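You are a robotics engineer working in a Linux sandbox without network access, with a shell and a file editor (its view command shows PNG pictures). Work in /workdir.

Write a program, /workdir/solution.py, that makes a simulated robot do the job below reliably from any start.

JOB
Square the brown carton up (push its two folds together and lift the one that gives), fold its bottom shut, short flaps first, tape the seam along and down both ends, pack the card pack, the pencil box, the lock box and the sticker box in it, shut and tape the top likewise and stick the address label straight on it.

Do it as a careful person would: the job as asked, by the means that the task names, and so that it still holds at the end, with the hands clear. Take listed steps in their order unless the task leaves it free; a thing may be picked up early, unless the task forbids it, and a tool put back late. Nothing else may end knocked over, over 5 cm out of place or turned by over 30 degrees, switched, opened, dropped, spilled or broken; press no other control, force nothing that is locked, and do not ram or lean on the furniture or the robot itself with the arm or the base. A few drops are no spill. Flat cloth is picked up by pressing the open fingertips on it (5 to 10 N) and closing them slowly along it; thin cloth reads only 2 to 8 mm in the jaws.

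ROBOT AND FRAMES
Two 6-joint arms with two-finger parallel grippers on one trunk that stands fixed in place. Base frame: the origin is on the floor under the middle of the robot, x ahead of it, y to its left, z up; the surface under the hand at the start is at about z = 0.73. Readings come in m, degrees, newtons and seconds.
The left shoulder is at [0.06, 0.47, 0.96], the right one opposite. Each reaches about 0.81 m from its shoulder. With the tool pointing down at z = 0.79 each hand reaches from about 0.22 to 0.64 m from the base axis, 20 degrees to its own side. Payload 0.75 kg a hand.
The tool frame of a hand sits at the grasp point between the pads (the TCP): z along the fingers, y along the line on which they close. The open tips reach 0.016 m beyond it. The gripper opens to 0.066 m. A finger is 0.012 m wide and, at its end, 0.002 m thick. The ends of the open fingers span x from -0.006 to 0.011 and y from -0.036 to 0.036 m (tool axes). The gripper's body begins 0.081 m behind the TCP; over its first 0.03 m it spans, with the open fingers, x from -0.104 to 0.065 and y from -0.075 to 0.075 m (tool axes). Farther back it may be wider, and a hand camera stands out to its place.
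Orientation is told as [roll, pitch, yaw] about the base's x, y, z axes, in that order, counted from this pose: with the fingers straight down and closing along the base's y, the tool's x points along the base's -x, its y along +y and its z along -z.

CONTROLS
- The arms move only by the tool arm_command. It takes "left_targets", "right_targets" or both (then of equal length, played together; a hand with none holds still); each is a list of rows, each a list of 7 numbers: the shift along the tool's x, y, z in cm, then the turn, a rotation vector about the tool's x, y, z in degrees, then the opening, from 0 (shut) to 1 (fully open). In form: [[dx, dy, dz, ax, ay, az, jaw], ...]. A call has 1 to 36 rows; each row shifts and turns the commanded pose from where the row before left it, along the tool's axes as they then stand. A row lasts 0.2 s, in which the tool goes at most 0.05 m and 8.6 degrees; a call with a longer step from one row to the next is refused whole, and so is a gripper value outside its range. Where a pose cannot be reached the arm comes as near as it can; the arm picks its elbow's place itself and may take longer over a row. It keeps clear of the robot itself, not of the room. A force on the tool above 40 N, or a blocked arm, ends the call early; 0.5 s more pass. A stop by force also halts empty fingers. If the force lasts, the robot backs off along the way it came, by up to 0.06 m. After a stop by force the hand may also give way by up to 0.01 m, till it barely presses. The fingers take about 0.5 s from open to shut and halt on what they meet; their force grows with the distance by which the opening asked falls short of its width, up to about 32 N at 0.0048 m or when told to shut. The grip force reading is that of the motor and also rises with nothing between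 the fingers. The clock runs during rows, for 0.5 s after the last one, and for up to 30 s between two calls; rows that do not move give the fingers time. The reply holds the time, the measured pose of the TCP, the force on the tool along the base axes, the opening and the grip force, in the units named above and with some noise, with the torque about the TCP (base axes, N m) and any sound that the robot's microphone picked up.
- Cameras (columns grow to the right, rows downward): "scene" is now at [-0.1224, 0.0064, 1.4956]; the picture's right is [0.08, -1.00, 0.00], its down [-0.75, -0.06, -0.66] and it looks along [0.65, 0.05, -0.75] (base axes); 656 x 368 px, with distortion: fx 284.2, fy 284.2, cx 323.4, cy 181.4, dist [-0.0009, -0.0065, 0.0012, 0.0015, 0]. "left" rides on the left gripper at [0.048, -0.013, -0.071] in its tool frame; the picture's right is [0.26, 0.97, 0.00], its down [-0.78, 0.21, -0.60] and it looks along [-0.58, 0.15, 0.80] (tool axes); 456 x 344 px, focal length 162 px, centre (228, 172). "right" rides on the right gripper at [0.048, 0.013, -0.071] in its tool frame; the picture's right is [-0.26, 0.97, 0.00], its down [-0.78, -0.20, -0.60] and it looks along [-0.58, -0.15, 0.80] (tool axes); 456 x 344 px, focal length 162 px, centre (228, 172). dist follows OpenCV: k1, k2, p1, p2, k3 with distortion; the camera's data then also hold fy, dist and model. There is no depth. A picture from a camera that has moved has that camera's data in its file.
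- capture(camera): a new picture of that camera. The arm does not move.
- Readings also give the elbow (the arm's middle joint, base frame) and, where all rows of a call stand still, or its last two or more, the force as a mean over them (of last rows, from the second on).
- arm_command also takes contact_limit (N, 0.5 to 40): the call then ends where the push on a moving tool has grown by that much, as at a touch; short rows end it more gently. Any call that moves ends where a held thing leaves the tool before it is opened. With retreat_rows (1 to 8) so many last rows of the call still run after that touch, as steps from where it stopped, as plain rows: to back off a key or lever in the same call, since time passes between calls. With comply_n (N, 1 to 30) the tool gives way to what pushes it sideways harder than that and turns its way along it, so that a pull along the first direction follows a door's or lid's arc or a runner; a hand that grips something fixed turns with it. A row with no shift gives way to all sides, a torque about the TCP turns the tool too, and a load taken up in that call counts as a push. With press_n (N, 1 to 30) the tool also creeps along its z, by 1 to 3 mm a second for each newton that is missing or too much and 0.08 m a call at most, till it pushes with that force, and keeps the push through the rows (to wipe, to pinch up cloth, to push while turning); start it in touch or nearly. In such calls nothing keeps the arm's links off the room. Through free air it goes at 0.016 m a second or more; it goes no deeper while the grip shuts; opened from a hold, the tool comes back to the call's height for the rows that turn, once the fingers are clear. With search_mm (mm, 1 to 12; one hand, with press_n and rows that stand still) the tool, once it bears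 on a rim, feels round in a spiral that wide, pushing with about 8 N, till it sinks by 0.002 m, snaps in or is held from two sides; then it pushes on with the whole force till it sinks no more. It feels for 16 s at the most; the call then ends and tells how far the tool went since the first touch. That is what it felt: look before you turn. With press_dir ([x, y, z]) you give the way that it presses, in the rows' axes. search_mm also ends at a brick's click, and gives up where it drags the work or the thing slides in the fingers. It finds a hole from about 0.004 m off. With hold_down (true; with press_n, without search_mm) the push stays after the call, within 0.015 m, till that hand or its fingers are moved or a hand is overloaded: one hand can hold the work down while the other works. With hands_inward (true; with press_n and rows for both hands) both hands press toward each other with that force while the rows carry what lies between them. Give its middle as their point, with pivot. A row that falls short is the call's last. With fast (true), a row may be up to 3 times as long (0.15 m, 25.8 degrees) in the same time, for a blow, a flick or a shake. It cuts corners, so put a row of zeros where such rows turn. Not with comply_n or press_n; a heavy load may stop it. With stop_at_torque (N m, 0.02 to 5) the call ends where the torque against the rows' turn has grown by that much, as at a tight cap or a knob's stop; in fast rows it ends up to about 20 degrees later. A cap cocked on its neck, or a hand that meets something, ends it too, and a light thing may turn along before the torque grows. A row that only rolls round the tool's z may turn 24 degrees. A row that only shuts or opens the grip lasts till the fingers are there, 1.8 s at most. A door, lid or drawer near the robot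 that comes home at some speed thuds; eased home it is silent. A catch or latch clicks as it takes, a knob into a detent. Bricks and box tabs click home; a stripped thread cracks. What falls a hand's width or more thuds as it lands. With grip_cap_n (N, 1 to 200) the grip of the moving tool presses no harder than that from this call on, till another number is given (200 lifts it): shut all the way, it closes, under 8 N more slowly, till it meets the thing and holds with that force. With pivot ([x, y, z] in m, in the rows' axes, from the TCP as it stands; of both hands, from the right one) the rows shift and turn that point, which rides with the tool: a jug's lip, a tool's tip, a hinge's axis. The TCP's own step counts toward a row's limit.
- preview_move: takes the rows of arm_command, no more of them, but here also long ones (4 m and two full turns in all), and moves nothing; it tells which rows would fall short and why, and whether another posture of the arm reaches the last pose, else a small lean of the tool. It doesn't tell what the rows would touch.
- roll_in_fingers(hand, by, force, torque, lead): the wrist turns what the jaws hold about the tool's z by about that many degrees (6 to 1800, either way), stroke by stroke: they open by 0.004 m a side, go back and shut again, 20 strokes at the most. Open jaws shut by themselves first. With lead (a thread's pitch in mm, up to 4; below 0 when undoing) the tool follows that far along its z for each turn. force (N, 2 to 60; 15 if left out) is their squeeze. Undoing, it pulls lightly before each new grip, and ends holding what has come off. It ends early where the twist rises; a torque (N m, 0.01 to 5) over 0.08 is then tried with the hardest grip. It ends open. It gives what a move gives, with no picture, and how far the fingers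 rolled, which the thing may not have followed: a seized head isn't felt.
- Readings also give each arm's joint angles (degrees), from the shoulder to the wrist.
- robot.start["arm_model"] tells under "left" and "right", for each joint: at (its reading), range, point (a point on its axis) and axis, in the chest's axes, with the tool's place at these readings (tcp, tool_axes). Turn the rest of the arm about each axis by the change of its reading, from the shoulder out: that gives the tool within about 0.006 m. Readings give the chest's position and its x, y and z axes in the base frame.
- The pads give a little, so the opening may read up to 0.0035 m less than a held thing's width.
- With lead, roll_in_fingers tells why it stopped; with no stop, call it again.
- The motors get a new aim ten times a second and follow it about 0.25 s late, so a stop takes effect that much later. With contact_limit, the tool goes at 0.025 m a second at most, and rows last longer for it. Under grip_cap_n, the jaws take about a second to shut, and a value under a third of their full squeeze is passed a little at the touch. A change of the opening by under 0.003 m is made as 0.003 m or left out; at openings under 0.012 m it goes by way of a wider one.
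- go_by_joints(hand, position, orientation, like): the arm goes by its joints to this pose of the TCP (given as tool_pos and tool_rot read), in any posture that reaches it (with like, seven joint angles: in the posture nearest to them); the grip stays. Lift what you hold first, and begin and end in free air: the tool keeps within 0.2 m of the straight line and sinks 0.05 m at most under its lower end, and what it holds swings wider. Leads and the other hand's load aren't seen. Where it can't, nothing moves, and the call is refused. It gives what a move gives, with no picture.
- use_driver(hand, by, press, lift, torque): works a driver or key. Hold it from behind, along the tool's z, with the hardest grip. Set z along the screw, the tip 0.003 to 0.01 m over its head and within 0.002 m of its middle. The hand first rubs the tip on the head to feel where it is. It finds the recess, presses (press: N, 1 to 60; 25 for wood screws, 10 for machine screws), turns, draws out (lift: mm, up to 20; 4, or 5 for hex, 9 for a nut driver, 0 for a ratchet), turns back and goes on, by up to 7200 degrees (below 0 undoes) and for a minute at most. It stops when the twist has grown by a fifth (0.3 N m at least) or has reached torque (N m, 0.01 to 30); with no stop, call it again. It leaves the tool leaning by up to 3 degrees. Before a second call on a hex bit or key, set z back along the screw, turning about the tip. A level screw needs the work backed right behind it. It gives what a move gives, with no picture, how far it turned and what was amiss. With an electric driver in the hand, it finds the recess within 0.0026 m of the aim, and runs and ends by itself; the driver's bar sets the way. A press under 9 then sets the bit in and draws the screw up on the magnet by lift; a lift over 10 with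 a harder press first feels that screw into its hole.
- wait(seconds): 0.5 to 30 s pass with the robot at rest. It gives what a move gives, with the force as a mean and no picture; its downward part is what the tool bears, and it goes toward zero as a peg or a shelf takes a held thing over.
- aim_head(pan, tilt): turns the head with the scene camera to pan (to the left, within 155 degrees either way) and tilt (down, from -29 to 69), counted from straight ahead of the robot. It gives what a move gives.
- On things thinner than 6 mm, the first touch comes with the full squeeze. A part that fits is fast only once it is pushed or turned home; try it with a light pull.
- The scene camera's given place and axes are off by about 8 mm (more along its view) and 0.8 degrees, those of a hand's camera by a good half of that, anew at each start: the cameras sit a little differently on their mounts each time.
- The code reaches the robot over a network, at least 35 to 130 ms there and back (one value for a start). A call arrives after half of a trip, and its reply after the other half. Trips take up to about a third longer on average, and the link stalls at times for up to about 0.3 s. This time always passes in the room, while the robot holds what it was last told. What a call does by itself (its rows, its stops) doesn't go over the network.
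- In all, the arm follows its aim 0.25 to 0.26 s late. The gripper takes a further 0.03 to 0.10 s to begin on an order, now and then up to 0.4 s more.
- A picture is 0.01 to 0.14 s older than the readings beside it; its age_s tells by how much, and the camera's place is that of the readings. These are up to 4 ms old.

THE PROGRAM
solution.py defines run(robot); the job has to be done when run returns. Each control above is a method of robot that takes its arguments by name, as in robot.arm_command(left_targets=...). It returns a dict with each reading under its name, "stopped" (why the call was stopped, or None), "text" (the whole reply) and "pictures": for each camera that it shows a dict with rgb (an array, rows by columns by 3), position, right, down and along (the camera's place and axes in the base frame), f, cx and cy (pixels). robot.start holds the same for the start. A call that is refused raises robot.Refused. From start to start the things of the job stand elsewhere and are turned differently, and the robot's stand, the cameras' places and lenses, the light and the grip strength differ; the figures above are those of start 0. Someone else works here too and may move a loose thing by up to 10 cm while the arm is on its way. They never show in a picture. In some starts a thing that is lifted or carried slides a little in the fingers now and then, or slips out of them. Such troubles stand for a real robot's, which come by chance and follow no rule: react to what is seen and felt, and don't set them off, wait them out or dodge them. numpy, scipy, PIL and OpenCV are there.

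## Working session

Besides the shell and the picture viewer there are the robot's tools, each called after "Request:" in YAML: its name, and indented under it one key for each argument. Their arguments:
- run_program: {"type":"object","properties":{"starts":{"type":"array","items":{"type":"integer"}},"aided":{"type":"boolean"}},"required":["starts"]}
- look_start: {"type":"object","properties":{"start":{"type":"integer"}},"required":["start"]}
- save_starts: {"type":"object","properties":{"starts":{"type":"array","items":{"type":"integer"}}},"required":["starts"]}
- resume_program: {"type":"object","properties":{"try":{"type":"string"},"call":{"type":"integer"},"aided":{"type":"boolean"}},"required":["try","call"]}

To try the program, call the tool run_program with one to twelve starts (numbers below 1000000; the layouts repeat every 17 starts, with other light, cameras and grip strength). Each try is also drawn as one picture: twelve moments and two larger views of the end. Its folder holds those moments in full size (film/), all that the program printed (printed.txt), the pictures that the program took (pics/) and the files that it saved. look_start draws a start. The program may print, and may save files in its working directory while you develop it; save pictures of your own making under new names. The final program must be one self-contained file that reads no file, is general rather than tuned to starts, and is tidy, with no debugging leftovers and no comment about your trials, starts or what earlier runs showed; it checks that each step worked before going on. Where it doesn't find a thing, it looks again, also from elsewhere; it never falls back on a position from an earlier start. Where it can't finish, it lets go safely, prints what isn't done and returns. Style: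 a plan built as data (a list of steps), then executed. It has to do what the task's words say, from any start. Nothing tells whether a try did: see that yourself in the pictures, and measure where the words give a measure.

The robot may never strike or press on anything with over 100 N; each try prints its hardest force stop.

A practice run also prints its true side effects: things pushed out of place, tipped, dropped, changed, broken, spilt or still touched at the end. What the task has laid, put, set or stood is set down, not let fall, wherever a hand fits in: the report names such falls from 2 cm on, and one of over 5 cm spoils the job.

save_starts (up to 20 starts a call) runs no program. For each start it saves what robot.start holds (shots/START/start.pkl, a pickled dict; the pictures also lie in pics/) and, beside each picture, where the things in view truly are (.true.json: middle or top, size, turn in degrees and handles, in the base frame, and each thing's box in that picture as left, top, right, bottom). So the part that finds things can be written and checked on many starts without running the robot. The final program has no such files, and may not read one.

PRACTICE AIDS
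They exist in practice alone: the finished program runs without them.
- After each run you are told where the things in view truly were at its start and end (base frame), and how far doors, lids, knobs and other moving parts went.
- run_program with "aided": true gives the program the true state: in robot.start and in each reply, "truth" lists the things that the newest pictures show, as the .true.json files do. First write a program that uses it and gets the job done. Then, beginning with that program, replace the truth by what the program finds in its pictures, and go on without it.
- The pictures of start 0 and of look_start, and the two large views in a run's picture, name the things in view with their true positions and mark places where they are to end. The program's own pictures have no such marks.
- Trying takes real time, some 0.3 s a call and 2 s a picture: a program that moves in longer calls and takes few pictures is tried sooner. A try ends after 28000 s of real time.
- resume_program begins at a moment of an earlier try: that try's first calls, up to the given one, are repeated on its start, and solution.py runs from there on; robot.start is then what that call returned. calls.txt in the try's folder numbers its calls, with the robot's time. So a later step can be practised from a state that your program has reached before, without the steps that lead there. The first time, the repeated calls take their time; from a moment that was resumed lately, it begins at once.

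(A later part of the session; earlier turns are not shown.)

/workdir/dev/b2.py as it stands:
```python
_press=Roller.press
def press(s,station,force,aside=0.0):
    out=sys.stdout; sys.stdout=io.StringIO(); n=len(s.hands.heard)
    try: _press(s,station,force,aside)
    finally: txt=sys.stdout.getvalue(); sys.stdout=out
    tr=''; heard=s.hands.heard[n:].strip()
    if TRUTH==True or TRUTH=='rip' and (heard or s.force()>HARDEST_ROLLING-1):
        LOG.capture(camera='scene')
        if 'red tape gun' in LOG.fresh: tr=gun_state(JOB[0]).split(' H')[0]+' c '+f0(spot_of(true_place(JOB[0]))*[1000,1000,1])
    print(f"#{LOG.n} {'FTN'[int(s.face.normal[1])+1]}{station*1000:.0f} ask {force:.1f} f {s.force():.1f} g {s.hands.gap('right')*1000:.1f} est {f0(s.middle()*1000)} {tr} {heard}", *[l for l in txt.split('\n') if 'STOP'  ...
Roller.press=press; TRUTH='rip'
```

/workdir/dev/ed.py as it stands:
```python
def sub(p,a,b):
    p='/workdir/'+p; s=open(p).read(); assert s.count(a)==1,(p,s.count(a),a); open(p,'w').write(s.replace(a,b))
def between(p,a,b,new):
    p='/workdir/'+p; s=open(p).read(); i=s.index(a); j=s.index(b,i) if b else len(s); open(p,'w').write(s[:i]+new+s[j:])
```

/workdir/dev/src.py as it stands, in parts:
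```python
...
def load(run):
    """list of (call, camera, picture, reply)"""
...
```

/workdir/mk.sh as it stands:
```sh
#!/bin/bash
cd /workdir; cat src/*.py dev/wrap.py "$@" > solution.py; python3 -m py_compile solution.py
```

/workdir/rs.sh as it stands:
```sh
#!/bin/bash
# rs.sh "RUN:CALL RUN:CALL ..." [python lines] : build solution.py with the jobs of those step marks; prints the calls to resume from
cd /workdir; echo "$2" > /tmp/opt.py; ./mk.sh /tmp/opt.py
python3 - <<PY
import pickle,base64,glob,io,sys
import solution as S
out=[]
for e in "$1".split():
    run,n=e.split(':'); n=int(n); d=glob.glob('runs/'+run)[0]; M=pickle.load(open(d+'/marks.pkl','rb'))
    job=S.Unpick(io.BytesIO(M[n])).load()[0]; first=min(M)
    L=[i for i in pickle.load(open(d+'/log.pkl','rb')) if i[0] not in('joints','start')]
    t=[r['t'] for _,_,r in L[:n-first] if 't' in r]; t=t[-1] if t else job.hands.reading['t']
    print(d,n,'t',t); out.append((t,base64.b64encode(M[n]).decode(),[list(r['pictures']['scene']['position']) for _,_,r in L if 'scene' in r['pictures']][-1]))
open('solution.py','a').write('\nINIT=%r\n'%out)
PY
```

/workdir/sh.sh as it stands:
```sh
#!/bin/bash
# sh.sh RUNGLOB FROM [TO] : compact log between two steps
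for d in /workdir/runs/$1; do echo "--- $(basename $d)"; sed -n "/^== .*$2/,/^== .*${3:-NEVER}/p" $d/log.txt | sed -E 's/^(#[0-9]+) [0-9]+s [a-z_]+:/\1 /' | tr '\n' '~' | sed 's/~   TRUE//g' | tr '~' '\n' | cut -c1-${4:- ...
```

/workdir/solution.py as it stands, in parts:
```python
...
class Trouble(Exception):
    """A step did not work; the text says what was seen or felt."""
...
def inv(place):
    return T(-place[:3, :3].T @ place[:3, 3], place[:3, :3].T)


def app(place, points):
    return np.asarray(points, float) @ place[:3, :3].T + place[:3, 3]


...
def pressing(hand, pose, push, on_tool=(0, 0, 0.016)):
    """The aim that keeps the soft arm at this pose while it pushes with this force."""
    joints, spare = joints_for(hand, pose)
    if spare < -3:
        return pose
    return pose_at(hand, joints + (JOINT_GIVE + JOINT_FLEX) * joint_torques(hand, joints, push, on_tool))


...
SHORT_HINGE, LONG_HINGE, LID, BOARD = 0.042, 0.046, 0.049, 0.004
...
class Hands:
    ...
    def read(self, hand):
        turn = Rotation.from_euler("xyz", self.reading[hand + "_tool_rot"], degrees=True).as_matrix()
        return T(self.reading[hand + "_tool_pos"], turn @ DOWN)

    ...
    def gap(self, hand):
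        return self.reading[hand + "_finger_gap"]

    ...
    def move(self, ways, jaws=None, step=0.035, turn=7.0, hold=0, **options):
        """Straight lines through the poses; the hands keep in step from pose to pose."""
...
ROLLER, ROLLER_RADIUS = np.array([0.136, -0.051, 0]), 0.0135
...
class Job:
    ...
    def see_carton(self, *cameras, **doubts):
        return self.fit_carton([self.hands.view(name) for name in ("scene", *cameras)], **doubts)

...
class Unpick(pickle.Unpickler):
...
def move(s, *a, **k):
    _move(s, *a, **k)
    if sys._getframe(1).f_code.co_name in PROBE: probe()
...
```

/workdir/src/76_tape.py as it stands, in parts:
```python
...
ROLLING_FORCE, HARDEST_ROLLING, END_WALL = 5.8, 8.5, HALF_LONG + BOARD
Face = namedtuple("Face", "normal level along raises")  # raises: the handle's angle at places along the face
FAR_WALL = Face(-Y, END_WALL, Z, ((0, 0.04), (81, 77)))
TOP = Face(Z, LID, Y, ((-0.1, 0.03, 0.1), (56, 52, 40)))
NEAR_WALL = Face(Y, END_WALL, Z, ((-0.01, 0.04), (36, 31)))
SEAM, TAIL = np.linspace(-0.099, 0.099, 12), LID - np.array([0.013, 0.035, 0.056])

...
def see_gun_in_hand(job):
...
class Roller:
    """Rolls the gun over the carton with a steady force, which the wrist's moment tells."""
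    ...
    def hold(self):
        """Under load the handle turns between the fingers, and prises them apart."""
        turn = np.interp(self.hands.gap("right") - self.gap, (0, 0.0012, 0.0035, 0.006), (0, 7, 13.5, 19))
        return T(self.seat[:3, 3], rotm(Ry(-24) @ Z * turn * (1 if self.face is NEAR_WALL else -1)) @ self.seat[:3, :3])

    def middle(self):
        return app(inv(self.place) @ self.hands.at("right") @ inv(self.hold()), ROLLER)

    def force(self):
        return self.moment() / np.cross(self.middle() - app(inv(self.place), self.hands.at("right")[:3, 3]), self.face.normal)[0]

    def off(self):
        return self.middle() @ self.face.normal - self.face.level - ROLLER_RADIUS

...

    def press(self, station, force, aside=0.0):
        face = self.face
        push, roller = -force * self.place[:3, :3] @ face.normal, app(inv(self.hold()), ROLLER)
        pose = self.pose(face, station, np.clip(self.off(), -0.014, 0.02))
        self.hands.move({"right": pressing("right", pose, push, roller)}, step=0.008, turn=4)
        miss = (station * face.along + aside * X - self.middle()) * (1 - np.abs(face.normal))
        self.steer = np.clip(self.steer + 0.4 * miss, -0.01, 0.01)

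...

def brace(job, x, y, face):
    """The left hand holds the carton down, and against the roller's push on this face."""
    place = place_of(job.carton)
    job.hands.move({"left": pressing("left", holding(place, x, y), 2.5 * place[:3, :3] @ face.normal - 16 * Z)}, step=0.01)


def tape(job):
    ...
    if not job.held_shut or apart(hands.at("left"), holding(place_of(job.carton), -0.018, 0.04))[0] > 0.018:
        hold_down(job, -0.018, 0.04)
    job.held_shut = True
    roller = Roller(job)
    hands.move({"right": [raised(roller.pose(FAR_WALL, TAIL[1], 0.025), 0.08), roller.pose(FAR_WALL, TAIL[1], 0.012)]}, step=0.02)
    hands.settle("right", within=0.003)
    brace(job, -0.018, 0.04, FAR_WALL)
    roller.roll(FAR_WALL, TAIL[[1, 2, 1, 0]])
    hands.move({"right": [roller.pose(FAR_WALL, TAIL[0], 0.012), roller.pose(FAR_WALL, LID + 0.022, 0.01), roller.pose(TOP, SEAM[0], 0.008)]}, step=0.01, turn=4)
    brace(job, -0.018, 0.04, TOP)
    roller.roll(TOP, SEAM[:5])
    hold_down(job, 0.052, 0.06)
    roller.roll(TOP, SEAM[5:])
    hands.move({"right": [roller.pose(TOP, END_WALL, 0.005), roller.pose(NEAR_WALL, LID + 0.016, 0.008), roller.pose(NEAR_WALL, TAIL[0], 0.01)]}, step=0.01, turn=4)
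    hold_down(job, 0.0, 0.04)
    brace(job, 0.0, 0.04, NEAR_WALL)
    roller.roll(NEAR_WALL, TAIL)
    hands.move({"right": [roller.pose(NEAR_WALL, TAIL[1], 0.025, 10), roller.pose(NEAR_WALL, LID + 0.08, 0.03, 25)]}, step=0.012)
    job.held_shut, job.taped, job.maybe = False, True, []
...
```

```bash
cd /workdir; cat src/90_plan.py src/65_job.py src/70_boxes.py
```

```text
# ---------------------------------------------------------------- the plan

Step = namedtuple("Step", "name action back", defaults=(0,))  # after a trouble the work goes on from so many steps back
PLAN = [
    Step("look over the table", survey),
    Step("choose where to work", choose_spots),
    Step("make room", make_room),
    Step("bring the flat carton into reach", slide_flat),
    Step("square the carton up", square_up, 1),
    Step("stand it bottom up", stand_up),
    Step("fold the bottom's short flaps", fold_short_flaps),
    Step("fold the bottom's long flaps", fold_long_flaps, 1),
    Step("take the tape gun", take_gun),
    Step("tape the bottom", tape),
    Step("put the gun back", put_gun_back),
    Step("check the bottom's strip", check_tape, 3),
    Step("keep the room free", make_room),
    Step("turn the carton over", turn_over),
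    Step("spread its long flaps", spread_flaps),
    *(Step("pack the " + name, partial(pack, name=name)) for name in ITEMS),
    Step("fold the top's short flaps", fold_short_flaps),
    Step("fold the top's long flaps", fold_long_flaps, 1),
    Step("take the tape gun again", take_gun),
    Step("tape the top", tape),
    Step("put the gun away", put_gun_back),
    Step("check the top's strip", check_tape, 3),
    Step("take the label", take_label),
    Step("stick the label on", stick_label, 1),
    Step("rub the label down", rub_label),
]
TRIES = 3


def come_clear(job):
    """A box in a hand goes back to its place. The empty hands draw back, but for a left hand that keeps the flaps shut or has the label."""
    hands = job.hands
    if job.carried and hands.load[job.carried[0]].weight:
        with suppress(Trouble, hands.robot.Refused):
            put_down(job, *job.carried)
    engaged = {"left": job.held_shut or job.label_yaw is not None, "right": False}
    free = [hand for hand in SIDE if not hands.load[hand].weight and not engaged[hand]]
    busy = [hand for hand in free if apart(hands.at(hand), pose_at(hand, REST[hand]))[0] > 0.03]
    if busy:
        with suppress(Trouble, hands.robot.Refused):
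            hands.move({hand: hands.at(hand) for hand in busy}, {hand: max(hands.jaw[hand], 0.4) for hand in busy}, hold=2)
            steep = {hand: abs(hands.at(hand)[2, 2]) for hand in busy}
            hands.move({hand: hands.hovering(hand, backed(hands.at(hand), 0.04 * steep[hand]), 0.07 - 0.05 * steep[hand]) for hand in busy}, step=0.012)
    for hand in busy:
        with suppress(Trouble, hands.robot.Refused):
            hands.rest(hand)


def recover(job):
    come_clear(job)
    if job.carton and not job.held_shut:
        with suppress(Trouble):
            job.find_carton(*job.maybe)


def carry_out(job, at=0):
    """Works through the plan; gives the steps that are not done."""
    troubles = [0] * len(PLAN)
    while at < len(PLAN):
        try:
            PLAN[at].action(job)
            at += 1
        except (Trouble, job.hands.robot.Refused, ArithmeticError, LookupError, ValueError) as trouble:
            print(f"Trouble in the step '{PLAN[at].name}': {trouble}")
            troubles[at] += 1
            if troubles[at] == TRIES:
                break
            recover(job)
            at -= PLAN[at].back
    return PLAN[at:]


def let_go(job):
    """Leaves the table with empty hands."""
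    if job.gun_home is not None and job.hands.load["right"].weight == GUN_WEIGHT:
        with suppress(Trouble, job.hands.robot.Refused):
            put_gun_back(job)
    job.held_shut = False
    come_clear(job)


def run(robot):
    job = Job(robot)
    undone = carry_out(job)
    let_go(job)
    print("Not done: " + "; ".join(step.name for step in undone) if undone else "The job is done.")
# ---------------------------------------------------------------- what is known of the table

THINGS = ("flat", "gun", "feeder", *ITEMS)
UNSEEN = {"things": [(on_table([0.45, 0, 0]), (0.56, 1.4, 0.08))], "leaflet": [(on_table([0.7, -0.2, 0]), (0.22, 0.6, 0.3))]}


class Job:
    def __init__(self, robot):
        self.hands = Hands(robot)
        self.hands.room = dict(UNSEEN)
        self.spots, self.chosen = {}, {}
        self.creased = self.held_shut = self.taped = False  # how far the carton's upper side has got
        self.maybe = []  # the states in which a trouble may leave the carton
        self.table = self.carton = self.carried = self.gun_home = self.gun_hold = self.label_yaw = None

    def note(self, name, spot):
        """Takes down where a thing lies; None when it has left the table."""
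        if spot is None:
            self.spots.pop(name, None)
            self.hands.room.pop(name, None)
        else:
            self.spots[name], self.hands.room[name] = np.array(spot, float), boxes_of(name, spot)

    def note_carton(self, carton=None, **changes):
        self.carton = (carton or self.carton)._replace(**changes)
        self.hands.room["carton"] = [carton_box(self.carton)]

    def outlooks(self, *free):
        """Sets of views: from where the cameras are, then with the free hands at other places."""
        yield [self.hands.view(name) for name in ("scene", *free)]
        for k in (None, 1, 3, 5):
            try:
                self.hands.travel({hand: pose_at(hand, REST[hand] if k is None else SURVEY[hand][k]) for hand in free})
            except Trouble:
                continue
            yield [self.hands.view(name) for name in ("scene", *free)]

    def look_for(self, name, *free):
        for views in self.outlooks(*free):
            spot = find(views, name, self.spots.get(name))
            if spot is not None:
                self.note(name, spot)
                return spot
        raise Trouble(f"the {name} is nowhere to be seen")

    def see_carton(self, *cameras, **doubts):
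        return self.fit_carton([self.hands.view(name) for name in ("scene", *cameras)], **doubts)

    def fit_carton(self, views, **doubts):
        """Makes the carton's last state more exact; False if it isn't there."""
        score, carton = carton_fit(views, self.carton, **doubts)
        if score > 0.4:
            self.note_carton(carton)
        return score > 0.4

    def find_carton(self, *states):
        """Looks for the carton all round where it was, in its last state or one of these."""
        views = [self.hands.view(name) for name in ("scene", *SIDE)]
        steps = np.arange(-5, 6) * 0.035
        guesses = [state._replace(spot=np.add(state.spot, move)) for state in (self.carton, *states)
                   for move in itertools.product(steps, steps, range(-60, 61, 20))]
        far = lambda carton: np.linalg.norm((carton.spot - self.carton.spot) / (1, 1, 500))
        guesses.sort(key=lambda carton: 0.4 * far(carton) - views[0].share(views[0].smooth, panels_of(carton)))
        fittest = lambda fits: max(fits, key=lambda fit: fit[0])
        fits = [carton_fit(views[:1], carton, 0.016, 5, 12) for carton in (self.carton, *states, *guesses[:50])]
        best = fittest(carton_fit(views, carton, 0.006, 4, 8) for _, carton in sorted(fits, key=lambda fit: -fit[0])[:6])
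        for state, move in itertools.product((self.carton, *states), ((0, 0), (0.04, 0), (-0.04, 0), (0, 0.04), (0, -0.04))):
            best = fittest([best, carton_fit(views, state._replace(spot=best[1].spot + [*move, 0]), 0.016, 5, 12)])
        for flap, angle in itertools.product((0, 2, 1, 3), (-25, 0, 25, 50, 70)):
            score, bent = carton_fit(views, best[1]._replace(flaps=np.where(np.arange(4) == flap, angle, best[1].flaps)), 0.004, 2, 8)
            best = (score, bent) if score > best[0] + 0.03 else best
        if best[0] < 0.45:
            raise Trouble("the carton is nowhere to be seen")
        self.note_carton(best[1]._replace(flaps=SHUT) if self.taped else best[1])

    def on_top(self, points):
        """How far points keep inside the table's edge."""
        return (app(inv(self.table), points)[:, :2] * [1, -1]).min()

    def room_at(self, drawn, spot):
        """The room that a sketch laid at a spot leaves to each thing and to the robot's own limits."""
        place = on_table(spot)
        points = app(place, drawn.points)
        room = {name: min(box_distance(points, *box).min() for box in self.hands.room[name]) for name in self.spots if name != "flat"}
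        room["reach"] = 0.003 * min(self.hands.spare(hand, place @ pose) for hand, pose in drawn.poses)
        room["robot"] = min(off_the_robot(hand_points(place @ pose, 1)) for _, pose in drawn.poses) + 0.012
        room["table"] = self.on_top(app(place, drawn.feet))
        return room

    def merit(self, drawn, spot):
        """Up to 2 cm of room counts; a box that has to be moved aside costs a little."""
        room = self.room_at(drawn, spot)
        fixed = np.minimum([value for name, value in room.items() if name not in ITEMS], 0.02)
        return fixed.min() + 0.1 * fixed.sum() - 0.0015 * sum(room.get(name, 1) < 0.012 for name in ITEMS)

    def choose(self, stage, xs, ys, turns, cost=lambda spot: 0):
        spots = map(np.array, itertools.product(xs, ys, turns))
        self.chosen[stage] = max(spots, key=lambda spot: self.merit(SKETCHES[stage], spot) - cost(spot))

    def reserved(self):
        """Points that the coming stages will take up, down at the small boxes' height."""
        coming = self.chosen if not self.carton or self.carton.lying else ("working", "packing")
        places = [(on_table(self.chosen[stage]), SKETCHES[stage]) for stage in coming]
        if "flat" in self.spots:
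            places.append((mix(on_table(self.spots["flat"]), on_table(self.chosen["popping"]), 0.5), sketch([], [box_points(FLAT_MIDDLE, FLAT_SIZE)], None)))
        return np.vstack([app(place, drawn.points[drawn.points[:, 2] < 0.055]) for place, drawn in places])


def survey(job):
    """Finds all things, and tunes the arms and cameras to them."""
    hands = job.hands
    hands.call("aim_head", pan=-6, tilt=50)
    hands.rest()
    views = [hands.view("scene")]
    for stations in zip(*SURVEY.values()):
        hands.travel({hand: pose_at(hand, joints) for hand, joints in zip(SIDE, stations)})
        views += [hands.view(hand) for hand in SIDE]
    spots = {name: spot for name in THINGS for spot in [find(views[:1], name)] if spot is not None}
    spots = tune(hands, views, spots)
    job.table = find_table(views[0])
    spots.update(feeder=find(views[:1], "feeder"), leaflet=find_leaflet(views[0]))
    for name in THINGS:
        if spots.get(name) is None:
            spots[name] = job.look_for(name, *SIDE)
    hands.room = {"leaflet": UNSEEN["leaflet"]} if spots["leaflet"] is None else {}
    for name, spot in spots.items():
        job.note(name, spot)


# ---------------------------------------------------------------- picking and placing the small boxes

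def jaw_for(name):
    return min(1.0, (ITEMS[name].size[1] + 0.018) / WIDE_OPEN)


def turns_of(name):
    size = ITEMS[name].size
    return (0, 90, 180, 270) if size[0] == size[1] else (0, 180)


def grip_room(job, name, hand, pose):
    """The room that a hand has round this grip of a box, and on its way out; up to 12 mm counts."""
    hands = job.hands
    if hands.spare(hand, pose) < 3:
        return -1.0
    return min(0.012, hands.clearance(hand, [pose, backed(pose, 0.02), backed(pose, 0.045)], jaw_for(name), (name,)))


def packing_way(hands, place, name, grip):
    """The left hand's poses with a box over the carton, between its flaps, and at its place in it."""
    y, under = STACKS[name]
    stack = stack_place(place, y, ITEMS[under].size[2] if under else 0)
    inside = stack @ T(turn=Rz(180 - spot_of(grip)[2])) @ grip
    return [hands.hovering("left", shifted(inside, 0.008 * stack[:3, 0]), TABLE + 0.2 - inside[2, 3]), raised(inside, 0.05), inside]


def packing_grip(job, name, spot):
    """A nearly upright grip of the left hand that leaves the hand's body in the middle of the carton; None if there is none."""
    stands = job.carton and job.carton.height == ON_BOTTOM
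    carton = job.carton if stands else Carton(job.chosen["packing"], 0.0, (SPREAD, 0, SPREAD, 0), ON_BOTTOM)
    for pitch in (6, 10, 3, 15, 0):
        along = min(abs(STACKS[name][0]) - 0.0195 - 0.0016 * pitch, 0.02, ITEMS[name].size[0] / 2 - 0.013)
        for grip in (item_grip(turn, pitch, along) for turn in turns_of(name)):
            pose = on_table(spot) @ grip
            if grip_room(job, name, "left", pose) > 0.008 and box_distance(hand_points(pose, 1), *carton_box(carton)).min() > 0.008:
                if min(job.hands.spare("left", pose) for pose in packing_way(job.hands, place_of(carton), name, grip)) > (0 if stands else -4):
                    return grip


def take(job, name, choose):
    """Picks a box up; choose gives the hand and the grip for its spot."""
    hands = job.hands
    job.look_for(name, "left")
    for _ in range(4):
        spot = job.spots[name]
        hand, grip, *more = choose()
        hands.travel({hand: hands.hovering(hand, backed(on_table(spot) @ grip, 0.045), 0.02)}, {hand: jaw_for(name)})
        turn = wrap(job.look_for(name, hand)[2] - spot[2], 360 / len(turns_of(name)))
        job.note(name, [*job.spots[name][:2], spot[2] + turn])
        if np.linalg.norm(job.spots[name][:2] - spot[:2]) > 0.012 or abs(turn) > 10:
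            continue
        pose = on_table(job.spots[name]) @ grip
        hands.travel({hand: backed(pose, 0.04)}, ignore=(name,))
        hands.settle(hand)
        hands.move({hand: pose}, step=0.012)
        hands.settle(hand, within=0.003)
        hands.grip({hand: 0}, 12)
        if abs(hands.gap(hand) - ITEMS[name].size[1] + 0.002) < 0.004:
            job.carried = (hand, name, pose, job.spots[name])
            job.note(name, None)
            hands.load[hand] = Load(0.8, np.zeros(3), box_points(inv(grip), ITEMS[name].size))
            hands.move({hand: [raised(pose, 0.006), raised(backed(pose, 0.04), 0.006)]}, step=0.015)
            return hand, grip, *more
        hands.grip({hand: jaw_for(name)})
        hands.move({hand: backed(pose, 0.05)}, step=0.015)
    raise Trouble(f"the {name} would not be gripped")


def still_holding(job, hand, name):
    if job.hands.gap(hand) < ITEMS[name].size[1] - 0.012:
        job.hands.load[hand] = NO_LOAD
        raise Trouble(f"the {name} has slipped out of the fingers")


def set_down(job, hand, name, pose):
    """Lowers a held box from just over its place until it bears on something, and lets go."""
    hands = job.hands
    still_holding(job, hand, name)
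    hands.settle(hand)
    hands.move({hand: pressing(hand, raised(pose, -0.002), -4 * Z)}, step=0.008)
    hands.load[hand], job.carried = NO_LOAD, None
    hands.grip({hand: jaw_for(name)})


def best_grips(job, name, spot):
    """The hands and grips that can take a box from this spot, the roomiest first."""
    grips = [(hand, item_grip(turn, pitch, along), abs(pitch) + 200 * abs(along)) for hand in SIDE for turn in turns_of(name)
             for pitch in (0, 15, -15, 30, -30, 42, -42) for along in ((0,) if ITEMS[name].size[0] < 0.08 else (0, 0.02, -0.02))]
    rated = [(grip_room(job, name, hand, on_table(spot) @ grip) - 0.00002 * cost, hand, grip) for hand, grip, cost in grips]
    return [(hand, grip) for room, hand, grip in sorted(rated, key=lambda entry: -entry[0]) if room > 0.002]


def gap_round(job, name, spot):
    """How far a box at this spot keeps from the other things."""
    outline = box_points(on_table(spot), ITEMS[name].size, 0.025)
    return min(box_distance(outline, *box).min() for other, boxes in job.hands.room.items() if other != name for box in boxes)


def parking_plan(job, name):
    """A hand, a grip and a spot out of the way where the left hand can take the box for packing."""
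    grips, size = best_grips(job, name, job.spots[name]), ITEMS[name].size

    def free_spots(xs, ys, reserved):
        merits = []
        for spot in map(np.array, itertools.product(xs, ys, (0, 30, 60, 90, 120, 150))):
            inside = job.on_top(rectangle(on_table(spot), size))
            if inside > 0.012 and box_distance(reserved, on_table(spot), size).min() > 0.016:
                gap = gap_round(job, name, spot)
                if gap > 0.016:
                    merits.append((min(gap, 0.03) + min(inside, 0.02) + 0.02 * spot[1] - 0.03 * max(gap - 0.04, 0), spot))
        return [spot for _, spot in sorted(merits, key=lambda pair: -pair[0])]

    areas = ((np.arange(0.24, 0.62, 0.015), np.arange(0.08, 0.46, 0.015), job.reserved()),
             (np.arange(0.26, 0.46, 0.02), np.arange(-0.06, 0.14, 0.02), np.zeros((1, 3))))
    for area in areas if grips else ():
        for spot in free_spots(*area)[:150]:
            if packing_grip(job, name, spot) is not None or area is areas[1] and any(hand == "left" for hand, _ in best_grips(job, name, spot)):
                for hand, grip in grips[:12]:
                    for turn in (0, 180):
                        if grip_room(job, name, hand, on_table(spot + [0, 0, turn]) @ grip) > 0.01:
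                            return hand, grip, spot + [0, 0, turn]
    raise Trouble(f"there is no grip and no free place for the {name}")


def put_down(job, hand, name, pose, spot):
    hands = job.hands
    hands.travel({hand: raised(pose, 0.02)})
    set_down(job, hand, name, pose)
    job.note(name, spot)
    hands.move({hand: backed(pose, 0.05)}, step=0.02)
    if hand == "right":
        hands.rest(hand)


def dragging_plan(job, name):
    """A hand and its poses on top of a box that draw it to a spot nearby from which it can be taken."""
    hands, here, size = job.hands, job.spots[name], ITEMS[name].size
    touches = [(hand, tip([*here[:2], TABLE + size[2]], Rz(turn) @ Ry(pitch) @ DOWN))
               for hand in SIDE for pitch in (0, 15, -15, 30, -30, 40, -40) for turn in range(0, 360, 20)]
    touches = [(hand, pose) for hand, pose in touches if hands.clearance(hand, [raised(pose, -0.005), raised(pose, 0.03)], 0.4, [name]) > 0.012]
    least = min(gap_round(job, name, here) - 0.002, 0.008)
    for far, angle in itertools.product((0.04, 0.06, 0.09, 0.12), range(0, 360, 30)):
        by = far * Rz(angle)[:, 0]
        free = all(gap_round(job, name, here + by * share) > least for share in shares(4)) and job.on_top(rectangle(on_table(here + by), size)) > 0
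        if free and touches and all(best_grips(job, name, here + by * share) for share in (1, 0.7)):
            room = lambda touch: min(0.025, hands.clearance(touch[0], [touch[1], shifted(touch[1], by)], 0.4, [name])) - 0.02 * touch[1][2, 2]
            hand, pose = max(touches, key=room)
            if hands.clearance(hand, [pose, shifted(pose, by)], 0.4, [name]) > 0.012:
                return hand, pose, by
    raise Trouble(f"there is no grip for the {name} and no room to draw it")


def drag(job, name):
    hands = job.hands
    job.look_for(name, "left")
    hand, pose, by = dragging_plan(job, name)
    hands.travel({hand: raised(pose, 0.03)}, {hand: 0.4})
    hands.settle(hand)
    hands.move({hand: [pose, pressing(hand, pose, -7 * Z), pressing(hand, shifted(pose, by), 3 * unit(by) - 7 * Z)]}, step=0.008)
    hands.move({hand: raised(hands.at(hand), 0.04)}, step=0.015)
    job.note(name, job.spots[name] + by)
    hands.rest(hand)
    job.look_for(name, "left")


def park(job, name):
    if not best_grips(job, name, job.spots[name]):
        drag(job, name)
    if in_the_way(job, name):
        hand, grip, spot = take(job, name, lambda: parking_plan(job, name))
        put_down(job, hand, name, on_table(spot) @ grip, spot)


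def parkable(job, name):
    try:
        return bool((parking_plan if best_grips(job, name, job.spots[name]) else dragging_plan)(job, name))
    except Trouble:
        return False


def in_the_way(job, name):
    """2 if a box lies where the carton and the hands will be, 1 if it lies where it cannot be taken for packing, else 0."""
    return 2 if box_distance(job.reserved(), *job.hands.room[name][0]).min() < 0.01 else int(packing_grip(job, name, job.spots[name]) is None)


def make_room(job):
    """Moves the small boxes aside that lie where the carton and the hands will be."""
    job.hands.rest()
    views = [job.hands.view("scene")]
    for name in ITEMS:
        spot = find(views, name)
        if name not in job.spots or spot is not None and np.linalg.norm((spot - job.spots[name])[:2]) > 0.025:
            job.look_for(name, *SIDE)
    for _ in range(8):
        awkward = sorted(((in_the_way(job, name), job.spots[name][1], name) for name in ITEMS), reverse=True)
        name = next((name for need, _, name in awkward if need and parkable(job, name)), None)
        if name is None:
            break
        park(job, name)
    if any(box_distance(job.reserved(), *job.hands.room[name][0]).min() < 0.001 for name in ITEMS):
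        raise Trouble("the small boxes could not be moved out of the way")
```

```bash
cd /workdir; cat > /tmp/e.py <<'EOF'
exec(open('/workdir/dev/ed.py').read())
sub('src/76_tape.py','''Face = namedtuple("Face", "normal level along raises")  # raises: the handle's angle at places along the face
FAR_WALL = Face(-Y, END_WALL, Z, ((0, 0.04), (81, 77)))
TOP = Face(Z, LID, Y, ((-0.1, 0.03, 0.1), (56, 52, 40)))
NEAR_WALL = Face(Y, END_WALL, Z, ((-0.01, 0.04), (36, 31)))
''','''Face = namedtuple("Face", "normal level along raises play")  # raises: the handle's angle along the face; play: how far the jaws may give
FAR_WALL = Face(-Y, END_WALL, Z, ((0, 0.04), (81, 77)), 0.001)
TOP = Face(Z, LID, Y, ((-0.1, 0.03, 0.1), (56, 52, 40)), 0.002)
NEAR_WALL = Face(Y, END_WALL, Z, ((-0.01, 0.04), (36, 31)), 0.0026)
''')
between('src/76_tape.py','    def press(self, station, force, aside=0.0):','def brace(','''    def press(self, station, force):
        face = self.face
        push, roller = -force * self.place[:3, :3] @ face.normal, app(inv(self.hold()), ROLLER)
        pose = self.pose(face, station, np.clip(self.off(), -0.014, 0.02))
        self.hands.move({"right": pressing("right", pose, push, roller)}, step=0.008, turn=4)
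        miss = (station * face.along - self.middle()) * (1 - np.abs(face.normal))
        self.steer = np.clip(self.steer + 0.4 * miss, -0.01, 0.01)

    def roll(self, face, stations):
        """Presses on at each station until tape is heard to come off the roll, or it is as hard as the carton and the jaws bear."""
        self.face, self.steer, asked = face, self.steer * X, 4.0
        for station in stations:
            since = len(self.hands.heard)
            for _ in range(8):
                self.press(station, asked)
                felt, ripped = self.force(), "rip" in self.hands.heard[since:]
                strain = self.hands.gap("right") - self.gap - face.play
                most = np.interp(strain, (-0.0005, 0, 0.0006, 0.0016), (1, 0, 0, -1.5))
                asked = np.clip(asked + np.clip(0.6 * ((ROLLING_FORCE if ripped else HARDEST_ROLLING) - felt), -2, most), 3, 11)
                if self.off() < -0.016:
                    raise Trouble("the carton has given way under the roller")
                if ripped or (felt > HARDEST_ROLLING - 1 or strain > 0) and abs(self.middle() @ face.along - station) < 0.007:
                    break
        self.steer = self.steer * X


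''')
sub('src/76_tape.py','''    hands.move({"right": [roller.pose(FAR_WALL, TAIL[0], 0.012), roller.pose(FAR_WALL, LID + 0.022, 0.01), roller.pose(TOP, SEAM[0], 0.008)]}, step=0.01, turn=4)
    brace(job, -0.018, 0.04, TOP)
''','''    hands.move({"right": [roller.pose(FAR_WALL, TAIL[0], 0.012), roller.pose(FAR_WALL, LID + 0.03, 0.01)]}, step=0.01, turn=4)
    brace(job, -0.018, 0.04, TOP)
    see_gun_in_hand(job)
    job.see_carton(shift=0.004, flaps=1)
    roller = Roller(job)
    hands.move({"right": roller.pose(TOP, SEAM[0], 0.008)}, step=0.01, turn=4)
''')
sub('dev/b2.py','def press(s,station,force,aside=0.0):','def press(s,station,force):')
sub('dev/b2.py','_press(s,station,force,aside)','_press(s,station,force)')
EOF
python3 /tmp/e.py; cat dev/ed.py; grep -n "aside\|\.roll(" src/*.py; ./rs.sh "111_start43:142 111_start36:141 111_start41:161 111_start46:153" "$(cat dev/b2.py)
TRUTH=False; STOP='keep the room'
import pickle as _p
"; python3 - <<'EOF'
import pickle,glob,io
import solution as S
for e in "111_start43:142 111_start36:141".split():
    run,n=e.split(':'); M=pickle.load(open('runs/'+run+'/marks.pkl','rb')); print(S.Unpick(io.BytesIO(M[int(n)])).load()[1])
EOF
```

```text
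def sub(p,a,b):
    p='/workdir/'+p; s=open(p).read(); assert s.count(a)==1,(p,s.count(a),a); open(p,'w').write(s.replace(a,b))
def between(p,a,b,new):
    p='/workdir/'+p; s=open(p).read(); i=s.index(a); j=s.index(b,i) if b else len(s); open(p,'w').write(s[:i]+new+s[j:])
src/40_things.py:27:    return plain(np.stack([faces, np.roll(faces, -1, axis=1)], 2).reshape(-1, 2, 3))
src/40_things.py:175:    merit = blur(white, 0.02) * np.roll(blur(dark, 0.025), -16, axis=0) * (1 - 2.5 * blur(white, 0.07)).clip(0)
src/65_job.py:91:        """Up to 2 cm of room counts; a box that has to be moved aside costs a little."""
src/70_boxes.py:188:    """Moves the small boxes aside that lie where the carton and the hands will be."""
src/72_erect.py:121:    way = [T([*mix(pinch, end, along)[:2, 3], height], Rz(aside) @ mix(pinch, end, turned)[:3, :3]) for along, height, turned, aside in LIFT]
src/76_tape.py:151:    roller.roll(FAR_WALL, TAIL[[1, 2, 1, 0]])
src/76_tape.py:158:    roller.roll(TOP, SEAM[:5])
src/76_tape.py:160:    roller.roll(TOP, SEAM[5:])
src/76_tape.py:164:    roller.roll(NEAR_WALL, TAIL)
runs/111_start43 142 t 301.1
runs/111_start36 141 t 292.4
runs/111_start41 161 t 326.8
runs/111_start46 153 t 318.7
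9
9
```

Request:
resume_program:
  try: "111_start43"
  call: 142
  aided: true

```text
start 43: the program ran to its end; ended at 400 s after 63 calls; force stops 0; side effects: none; picture: runs/113_start43/film.png
truly, at the start (base frame, m): card pack middle [0.446, 0.098, 0.742], turned 72.0 degrees; brown carton inside top [0.373, -0.123, 0.808], turned -111.0 degrees; pencil box middle [0.336, 0.124, 0.739], turned 105.0 degrees; lock box middle [0.49, 0.228, 0.746], turned 178.0 degrees; sticker box middle [0.289, 0.297, 0.744], turned -57.0 degrees; address label middle [0.526, 0.091, 0.806], turned -101.0 degrees; brown carton left bottom flap middle [0.346, -0.081, 0.738], turned to 0.0 degrees (shut 90.0, open 0.0); brown carton front bottom flap middle [0.332, -0.107, 0.732], turned to 0.0 degrees (shut 90.0, open 0.0); brown carton left wall middle [0.421, -0.109, 0.738], turned to 2.0 degrees (shut 90.0, open 0.0); brown carton back bottom flap middle [0.279, -0.247, 0.741], turned to 0.0 degrees (shut 90.0, open 0.0); brown carton back wall middle [0.357, -0.277, 0.741], turned to 178.0 degrees (shut 90.0, open 0.0); brown carton left top flap middle [0.496, -0.137, 0.738], turned to 0.0 degrees (shut 90.0, open 0.0); brown carton front top flap middle [0.489, -0.167, 0.732], turned to 0.0 degrees (shut 90.0, open 0.0); brown carton back top flap middle [0.436, -0.307, 0.741], turned to 0.0 degrees (shut 90.0, open 0.0); label feeder middle [0.578, 0.081, 0.767], turned -101.0 degrees; carton leaflet middle [0.726, -0.28, 0.863], turned -91.0 degrees
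truly, at the end (base frame, m): brown carton middle [0.325, -0.166, 0.851], turned -29.0 degrees; card pack middle [0.519, 0.348, 0.742], turned -1.0 degrees; brown carton inside top [0.362, -0.099, 0.891], turned -29.0 degrees; pencil box middle [0.384, 0.349, 0.739], turned 0.0 degrees; lock box middle [0.49, 0.228, 0.746], turned 178.0 degrees; sticker box middle [0.289, 0.297, 0.744], turned -57.0 degrees; address label middle [0.526, 0.091, 0.806], turned -101.0 degrees; brown carton front bottom flap middle [0.343, -0.133, 0.897], turned to 90.3 degrees (shut 90.0, open 0.0); brown carton right bottom flap middle [0.425, -0.133, 0.893], turned to 90.0 degrees (shut 90.0, open 0.0); brown carton right wall middle [0.458, -0.153, 0.851], turned to 87.5 degrees (shut 90.0, open 0.0); brown carton front top flap middle [0.325, -0.166, 0.768], turned to 0.3 degrees (shut 90.0, open 0.0); brown carton back bottom flap middle [0.386, -0.069, 0.897], turned to 90.3 degrees (shut 90.0, open 0.0); brown carton left bottom flap middle [0.304, -0.069, 0.893], turned to 90.0 degrees (shut 90.0, open 0.0); red tape gun middle [0.408, -0.574, 0.759], turned 22.0 degrees; brown carton right top flap middle [0.457, -0.153, 0.772], turned to 1.0 degrees (shut 90.0, open 0.0); brown carton left wall middle [0.272, -0.049, 0.851], turned to 87.5 degrees (shut 90.0, open 0.0)
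truly, parts that move: brown carton left bottom flap turns from 90 (shut) to 0 (open) degrees: 0 at the start, 0 to 90 on the way, 90 at the end; brown carton front bottom flap turns from 90 (shut) to 0 (open) degrees: 0 at the start, 0 to 90.3 on the way, 90.3 at the end; brown carton left wall turns from 90 (shut) to 0 (open) degrees: 2 at the start, 2 to 87.5 on the way, 87.5 at the end; brown carton back bottom flap turns from 90 (shut) to 0 (open) degrees: 0 at the start, 0 to 90.3 on the way, 90.3 at the end; brown carton back wall turns from 90 (shut) to 0 (open) degrees: 178 at the start, 92.5 to 178 on the way, 92.5 at the end; brown carton left top flap turns from 90 (shut) to 0 (open) degrees: 0 at the start, -0.6 to 0 on the way, -0.6 at the end; brown carton front top flap turns from 90 (shut) to 0 (open) degrees: 0 at the start, 0 to 4.4 on the way, 0.3 at the end; brown carton back top flap turns from 90 (shut) to 0 (open) degrees: 0 at the start, 0 to 0.9 on the way, 0.9 at the end
```

Request:
resume_program:
  try: "111_start41"
  call: 161
  aided: true

```text
start 41: the program ran to its end; ended at 433 s after 65 calls; force stops 0; side effects: none; picture: runs/114_start41/film.png
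truly, at the start (base frame, m): brown carton middle [0.437, -0.225, 0.732], turned -90.0 degrees; card pack middle [0.388, -0.025, 0.742], turned -67.0 degrees; brown carton inside top [0.397, -0.225, 0.808], turned -90.0 degrees; pencil box middle [0.51, -0.033, 0.739], turned 86.0 degrees; lock box middle [0.345, 0.16, 0.746], turned -77.0 degrees; sticker box middle [0.44, 0.176, 0.744], turned -127.0 degrees; address label middle [0.58, 0.01, 0.806], turned -90.0 degrees; brown carton back wall middle [0.437, -0.375, 0.741], turned to 178.0 degrees (shut 90.0, open 0.0); brown carton back bottom flap middle [0.353, -0.375, 0.741], turned to 0.0 degrees (shut 90.0, open 0.0); brown carton left wall middle [0.437, -0.195, 0.738], turned to 2.0 degrees (shut 90.0, open 0.0); brown carton front bottom flap middle [0.353, -0.225, 0.732], turned to 0.0 degrees (shut 90.0, open 0.0); brown carton left bottom flap middle [0.357, -0.195, 0.738], turned to 0.0 degrees (shut 90.0, open 0.0); brown carton back top flap middle [0.521, -0.375, 0.741], turned to 0.0 degrees (shut 90.0, open 0.0); brown carton front top flap middle [0.521, -0.225, 0.732], turned to 0.0 degrees (shut 90.0, open 0.0); brown carton left top flap middle [0.517, -0.195, 0.738], turned to 0.0 degrees (shut 90.0, open 0.0); label feeder middle [0.633, 0.01, 0.767], turned -90.0 degrees
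truly, at the end (base frame, m): brown carton middle [0.319, -0.171, 0.851], turned -32.0 degrees; card pack middle [0.532, 0.25, 0.742], turned -179.0 degrees; brown carton inside top [0.36, -0.106, 0.891], turned -32.0 degrees; pencil box middle [0.495, 0.099, 0.739], turned 61.0 degrees; lock box middle [0.368, 0.249, 0.746], turned -180.0 degrees; sticker box middle [0.44, 0.176, 0.744], turned -127.0 degrees; address label middle [0.58, 0.01, 0.806], turned -90.0 degrees; brown carton front bottom flap middle [0.339, -0.138, 0.897], turned to 90.3 degrees (shut 90.0, open 0.0); brown carton right bottom flap middle [0.421, -0.143, 0.893], turned to 90.0 degrees (shut 90.0, open 0.0); brown carton right wall middle [0.453, -0.164, 0.851], turned to 87.5 degrees (shut 90.0, open 0.0); brown carton front top flap middle [0.319, -0.171, 0.768], turned to -0.0 degrees (shut 90.0, open 0.0); brown carton back bottom flap middle [0.386, -0.076, 0.897], turned to 90.3 degrees (shut 90.0, open 0.0); brown carton left bottom flap middle [0.303, -0.072, 0.893], turned to 90.0 degrees (shut 90.0, open 0.0); brown carton right top flap middle [0.452, -0.164, 0.772], turned to 0.9 degrees (shut 90.0, open 0.0); brown carton left wall middle [0.272, -0.051, 0.851], turned to 87.5 degrees (shut 90.0, open 0.0); brown carton back wall middle [0.406, -0.044, 0.851], turned to 92.5 degrees (shut 90.0, open 0.0)
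truly, parts that move: brown carton back wall turns from 90 (shut) to 0 (open) degrees: 178 at the start, 45 to 178 on the way, 92.5 at the end; brown carton back bottom flap turns from 90 (shut) to 0 (open) degrees: 0 at the start, -9.8 to 90.3 on the way, 90.3 at the end; brown carton left wall turns from 90 (shut) to 0 (open) degrees: 2 at the start, 2 to 135 on the way, 87.5 at the end; brown carton front bottom flap turns from 90 (shut) to 0 (open) degrees: 0 at the start, -12.6 to 90.3 on the way, 90.3 at the end; brown carton left bottom flap turns from 90 (shut) to 0 (open) degrees: 0 at the start, -2.7 to 110 on the way, 90 at the end; brown carton back top flap turns from 90 (shut) to 0 (open) degrees: 0 at the start, -2.4 to 1.4 on the way, 1 at the end; brown carton front top flap turns from 90 (shut) to 0 (open) degrees: 0 at the start, -0.3 to 8.4 on the way, -0 at the end; brown carton left top flap turns from 90 (shut) to 0 (open) degrees: 0 at the start, -0.4 to 0 on the way, -0.4 at the end
```

```bash
cd /workdir; ./sh.sh '11[34]_*' 'tape the bottom' NEVER 110 | grep -v "travel\| grip\|settle"
```

```text
--- 113_start43
== 142 [9] tape the bottom
#147 move r 483,-165,1058 e 0,-0,-1 F 8,4,-2 g 21.8 | 
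#148 move l 336,-85,913 e 15,-9,48 F 3,-4,24 g 2.6 | 
#149 F14 ask 4.0 f 2.2 g 21.8 est 2,-122,10  
#150 F14 ask 5.0 f 4.0 g 22.0 est -0,-118,12  
#151 F14 ask 6.0 f 4.4 g 23.3 est -0,-127,14  rip
#152 F-7 ask 6.0 f 6.3 g 24.0 est -1,-129,-4  rip
#153 F14 ask 5.1 f 4.4 g 24.0 est -1,-129,12  rip
#154 F36 ask 4.2 f 3.7 g 24.0 est -1,-128,35  rip
#155 move r 473,-160,1123 e -0,-0,-1 F -3,-3,-7 g 21.8 | 
#156 move l 336,-84,914 e 20,-5,43 F 7,-4,17 g 4.0 | 
#160 move r 380,-108,1102 e -1,1,-1 F 4,7,-1 g 21.8 | 
#161 T-99 ask 4.0 f 1.8 g 21.8 est -4,-94,62  
#162 T-99 ask 5.0 f 4.8 g 21.8 est 2,-95,58  rip
#163 T-81 ask 5.6 f 7.7 g 22.0 est -1,-89,58  
#164 T-81 ask 6.0 f 10.5 g 22.2 est -2,-86,57  
#165 T-63 ask 4.9 f 7.3 g 22.4 est -1,-66,57  rip
#166 T-45 ask 4.0 f 5.4 g 22.4 est 1,-42,58  rip
#167 T-27 ask 4.2 f 6.5 g 22.4 est 1,-26,58  rip
#168 move l 340,-17,914 e 0,1,0 F -1,-1,3 g 8.1 | 
#169 move l 341,-16,911 e 10,-8,34 F 0,-1,22 g 3.3 | 
#170 T-9 ask 4.0 f 4.6 g 22.4 est 1,-9,58  rip
#171 T9 ask 4.7 f 7.3 g 22.4 est 1,8,58  rip
#172 T27 ask 3.8 f 5.3 g 22.4 est -1,28,58  rip
#173 T45 ask 4.2 f 5.2 g 22.4 est -1,45,57  rip
#174 T63 ask 4.5 f 7.2 g 22.4 est 0,61,57  rip
#175 T81 ask 3.6 f 5.7 g 22.4 est -0,80,58  rip
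#176 T99 ask 3.7 f 5.8 g 22.4 est -1,98,57  rip
#177 move r 120,38,1018 e -1,-0,0 F -0,0,-1 g 21.8 | 
#178 move l 333,-74,916 e 1,-1,3 F -3,4,4 g 7.7 | 
#179 move l 334,-73,913 e 10,-10,43 F 3,-3,24 g 2.9 | 
#180 move l 333,-72,913 e 17,-11,50 F 6,-6,27 g 2.2 | 
#181 N36 ask 4.0 f 1.1 g 21.8 est 1,130,40  
#182 N36 ask 5.0 f 0.8 g 22.0 est 2,120,30  
#183 N36 ask 6.0 f 2.9 g 23.1 est 2,124,22  
#184 N36 ask 7.0 f 5.8 g 24.2 est 2,125,37  rip
#185 N14 ask 7.0 f 3.7 g 24.0 est 1,123,26  rip
#186 N-7 ask 7.8 f 3.6 g 25.1 est 1,127,-9  rip
#187 move r 160,14,1158 e -1,1,-3 F -0,1,-7 g 24.2 | snap
#188 move l 340,-64,968 e 2,-0,-6 F -0,-0,-4 g 8.4 | 
   OWN at 364,-106,61 skew -2 flaps 90,90,90,90
== 190 [10] put the gun back
#193 move r 364,-611,770 e -2,-1,1 F -3,2,2 g 22.0 | 
#194 move r 363,-611,754 e -2,-2,-1 F -3,2,2 g 22.0 | 
#196 move r 364,-612,833 e -2,-3,1 F -0,1,-4 g 65.8 |   BBF=90 LBF=90 LW=88
   OWN at 364,-106,61 skew -2 flaps 90,90,90,90
== 199 [11] check the bottom's strip
   red right [-0. -1. -0.] [0.29 0.26 0.28]
   red scene [0. 0. 1.] [0.25 0.25 0.24 0.23 0.21 0.2  0.17 0.18 0.19 0.2  0.23 0.25]
   red right [0. 0. 1.] [0.23 0.22 0.22 0.21 0.21 0.21 0.21 0.22 0.22 0.23  nan  nan]
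   red scene [0. 1. 0.] [0.2  0.29 0.3 ]
   OWN at 366,-98,62 skew -1 flaps 90,90,90,90
real 196
--- 114_start41
== 161 [9] tape the bottom
#167 move r 484,-185,1055 e 3,0,-1 F 6,3,-2 g 21.9 | 
#168 move l 337,-94,913 e 11,-10,50 F 2,-2,27 g 2.5 | 
#169 F14 ask 4.0 f 2.5 g 21.9 est 5,-123,12  
#170 F14 ask 5.0 f 3.1 g 22.1 est 2,-120,12  rip
#171 F-7 ask 6.0 f 4.1 g 22.8 est 2,-123,-4  rip
#172 F14 ask 6.2 f 6.4 g 23.2 est -1,-124,10  rip
#173 F36 ask 5.8 f 5.4 g 23.7 est -2,-126,34  rip
#174 move r 474,-181,1118 e 3,0,-2 F -3,-2,-9 g 21.9 | 
#175 move l 337,-93,913 e 16,-6,44 F 3,-2,20 g 3.2 | 
#179 move r 392,-118,1097 e 2,2,1 F 3,3,-2 g 21.9 | 
#180 T-99 ask 4.0 f 2.7 g 21.9 est -1,-96,63  
#181 T-99 ask 5.0 f 4.3 g 21.9 est 2,-96,59  rip
#182 T-81 ask 5.9 f 8.7 g 21.9 est 1,-85,57  
#183 T-63 ask 5.8 f 9.2 g 22.1 est 0,-69,57  rip
#184 T-45 ask 3.8 f 5.3 g 22.1 est -0,-45,57  rip
#185 T-27 ask 4.1 f 5.6 g 22.1 est 0,-27,57  rip
#186 move l 351,-27,913 e 0,-0,-1 F 0,-0,2 g 7.8 | 
#187 move l 351,-25,910 e 10,-8,36 F -2,0,20 g 3.2 | 
#188 T-9 ask 4.0 f 5.7 g 22.1 est -0,-12,57  
#189 T-9 ask 5.0 f 7.9 g 22.1 est -0,-12,57  
#190 T9 ask 5.3 f 8.1 g 22.1 est 0,8,57  rip
#191 T27 ask 4.0 f 6.5 g 22.1 est -0,26,56  rip
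#192 T45 ask 3.5 f 4.9 g 22.1 est 0,45,56  rip
#193 T63 ask 4.1 f 6.7 g 22.1 est -0,62,56  rip
#194 T81 ask 3.5 f 5.8 g 22.1 est -0,81,56  rip
#195 T99 ask 3.6 f 5.7 g 22.1 est -1,99,55  rip
#196 move r 142,41,1013 e 1,-1,1 F -1,1,-2 g 21.9 | 
#197 move l 339,-82,915 e -0,-1,2 F -1,3,4 g 7.6 | 
#198 move l 339,-81,913 e 8,-11,44 F 4,-3,24 g 2.5 | 
#199 move l 338,-81,912 e 15,-11,52 F 5,-4,27 g 2.1 | 
#200 N36 ask 4.0 f 2.2 g 21.9 est -0,122,37  
#201 N36 ask 5.0 f 2.9 g 22.5 est 3,122,26  
#202 N36 ask 6.0 f 7.0 g 23.7 est 2,125,25  rip
#203 N14 ask 5.3 f 5.6 g 23.9 est -0,126,22  rip
#204 N-7 ask 5.4 f 3.5 g 23.9 est 1,125,0  rip
#205 move r 179,16,1150 e 1,0,-4 F 0,0,-8 g 23.7 | snap
#206 move l 346,-74,968 e 1,-2,-6 F 0,0,-3 g 7.8 | 
   OWN at 368,-116,57 skew -1 flaps 90,90,90,90
== 208 [10] put the gun back
#213 move r 416,-650,770 e -3,0,1 F -4,2,2 g 21.9 | 
#214 move r 413,-649,755 e -4,-0,1 F -6,2,9 g 21.9 | 
#216 move r 415,-649,830 e -4,0,-2 F -1,-1,-2 g 66.0 |   LBF=90 LW=88
   OWN at 368,-116,57 skew -1 flaps 90,90,90,90
== 219 [11] check the bottom's strip
   red right [-0. -1. -0.] [0.29 0.28 0.29]
   red scene [0. 0. 1.] [0.28 0.26 0.27 0.23 0.23 0.21 0.2  0.18 0.19 0.23 0.21 0.31]
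   red right [0. 0. 1.] [0.27 0.26 0.27 0.26  nan 0.26 0.26 0.25 0.26 0.26 0.26  nan]
   red scene [0. 1. 0.] [0.33 0.28 0.25]
   OWN at 363,-112,57 skew -2 flaps 90,90,89,90
real 202
```

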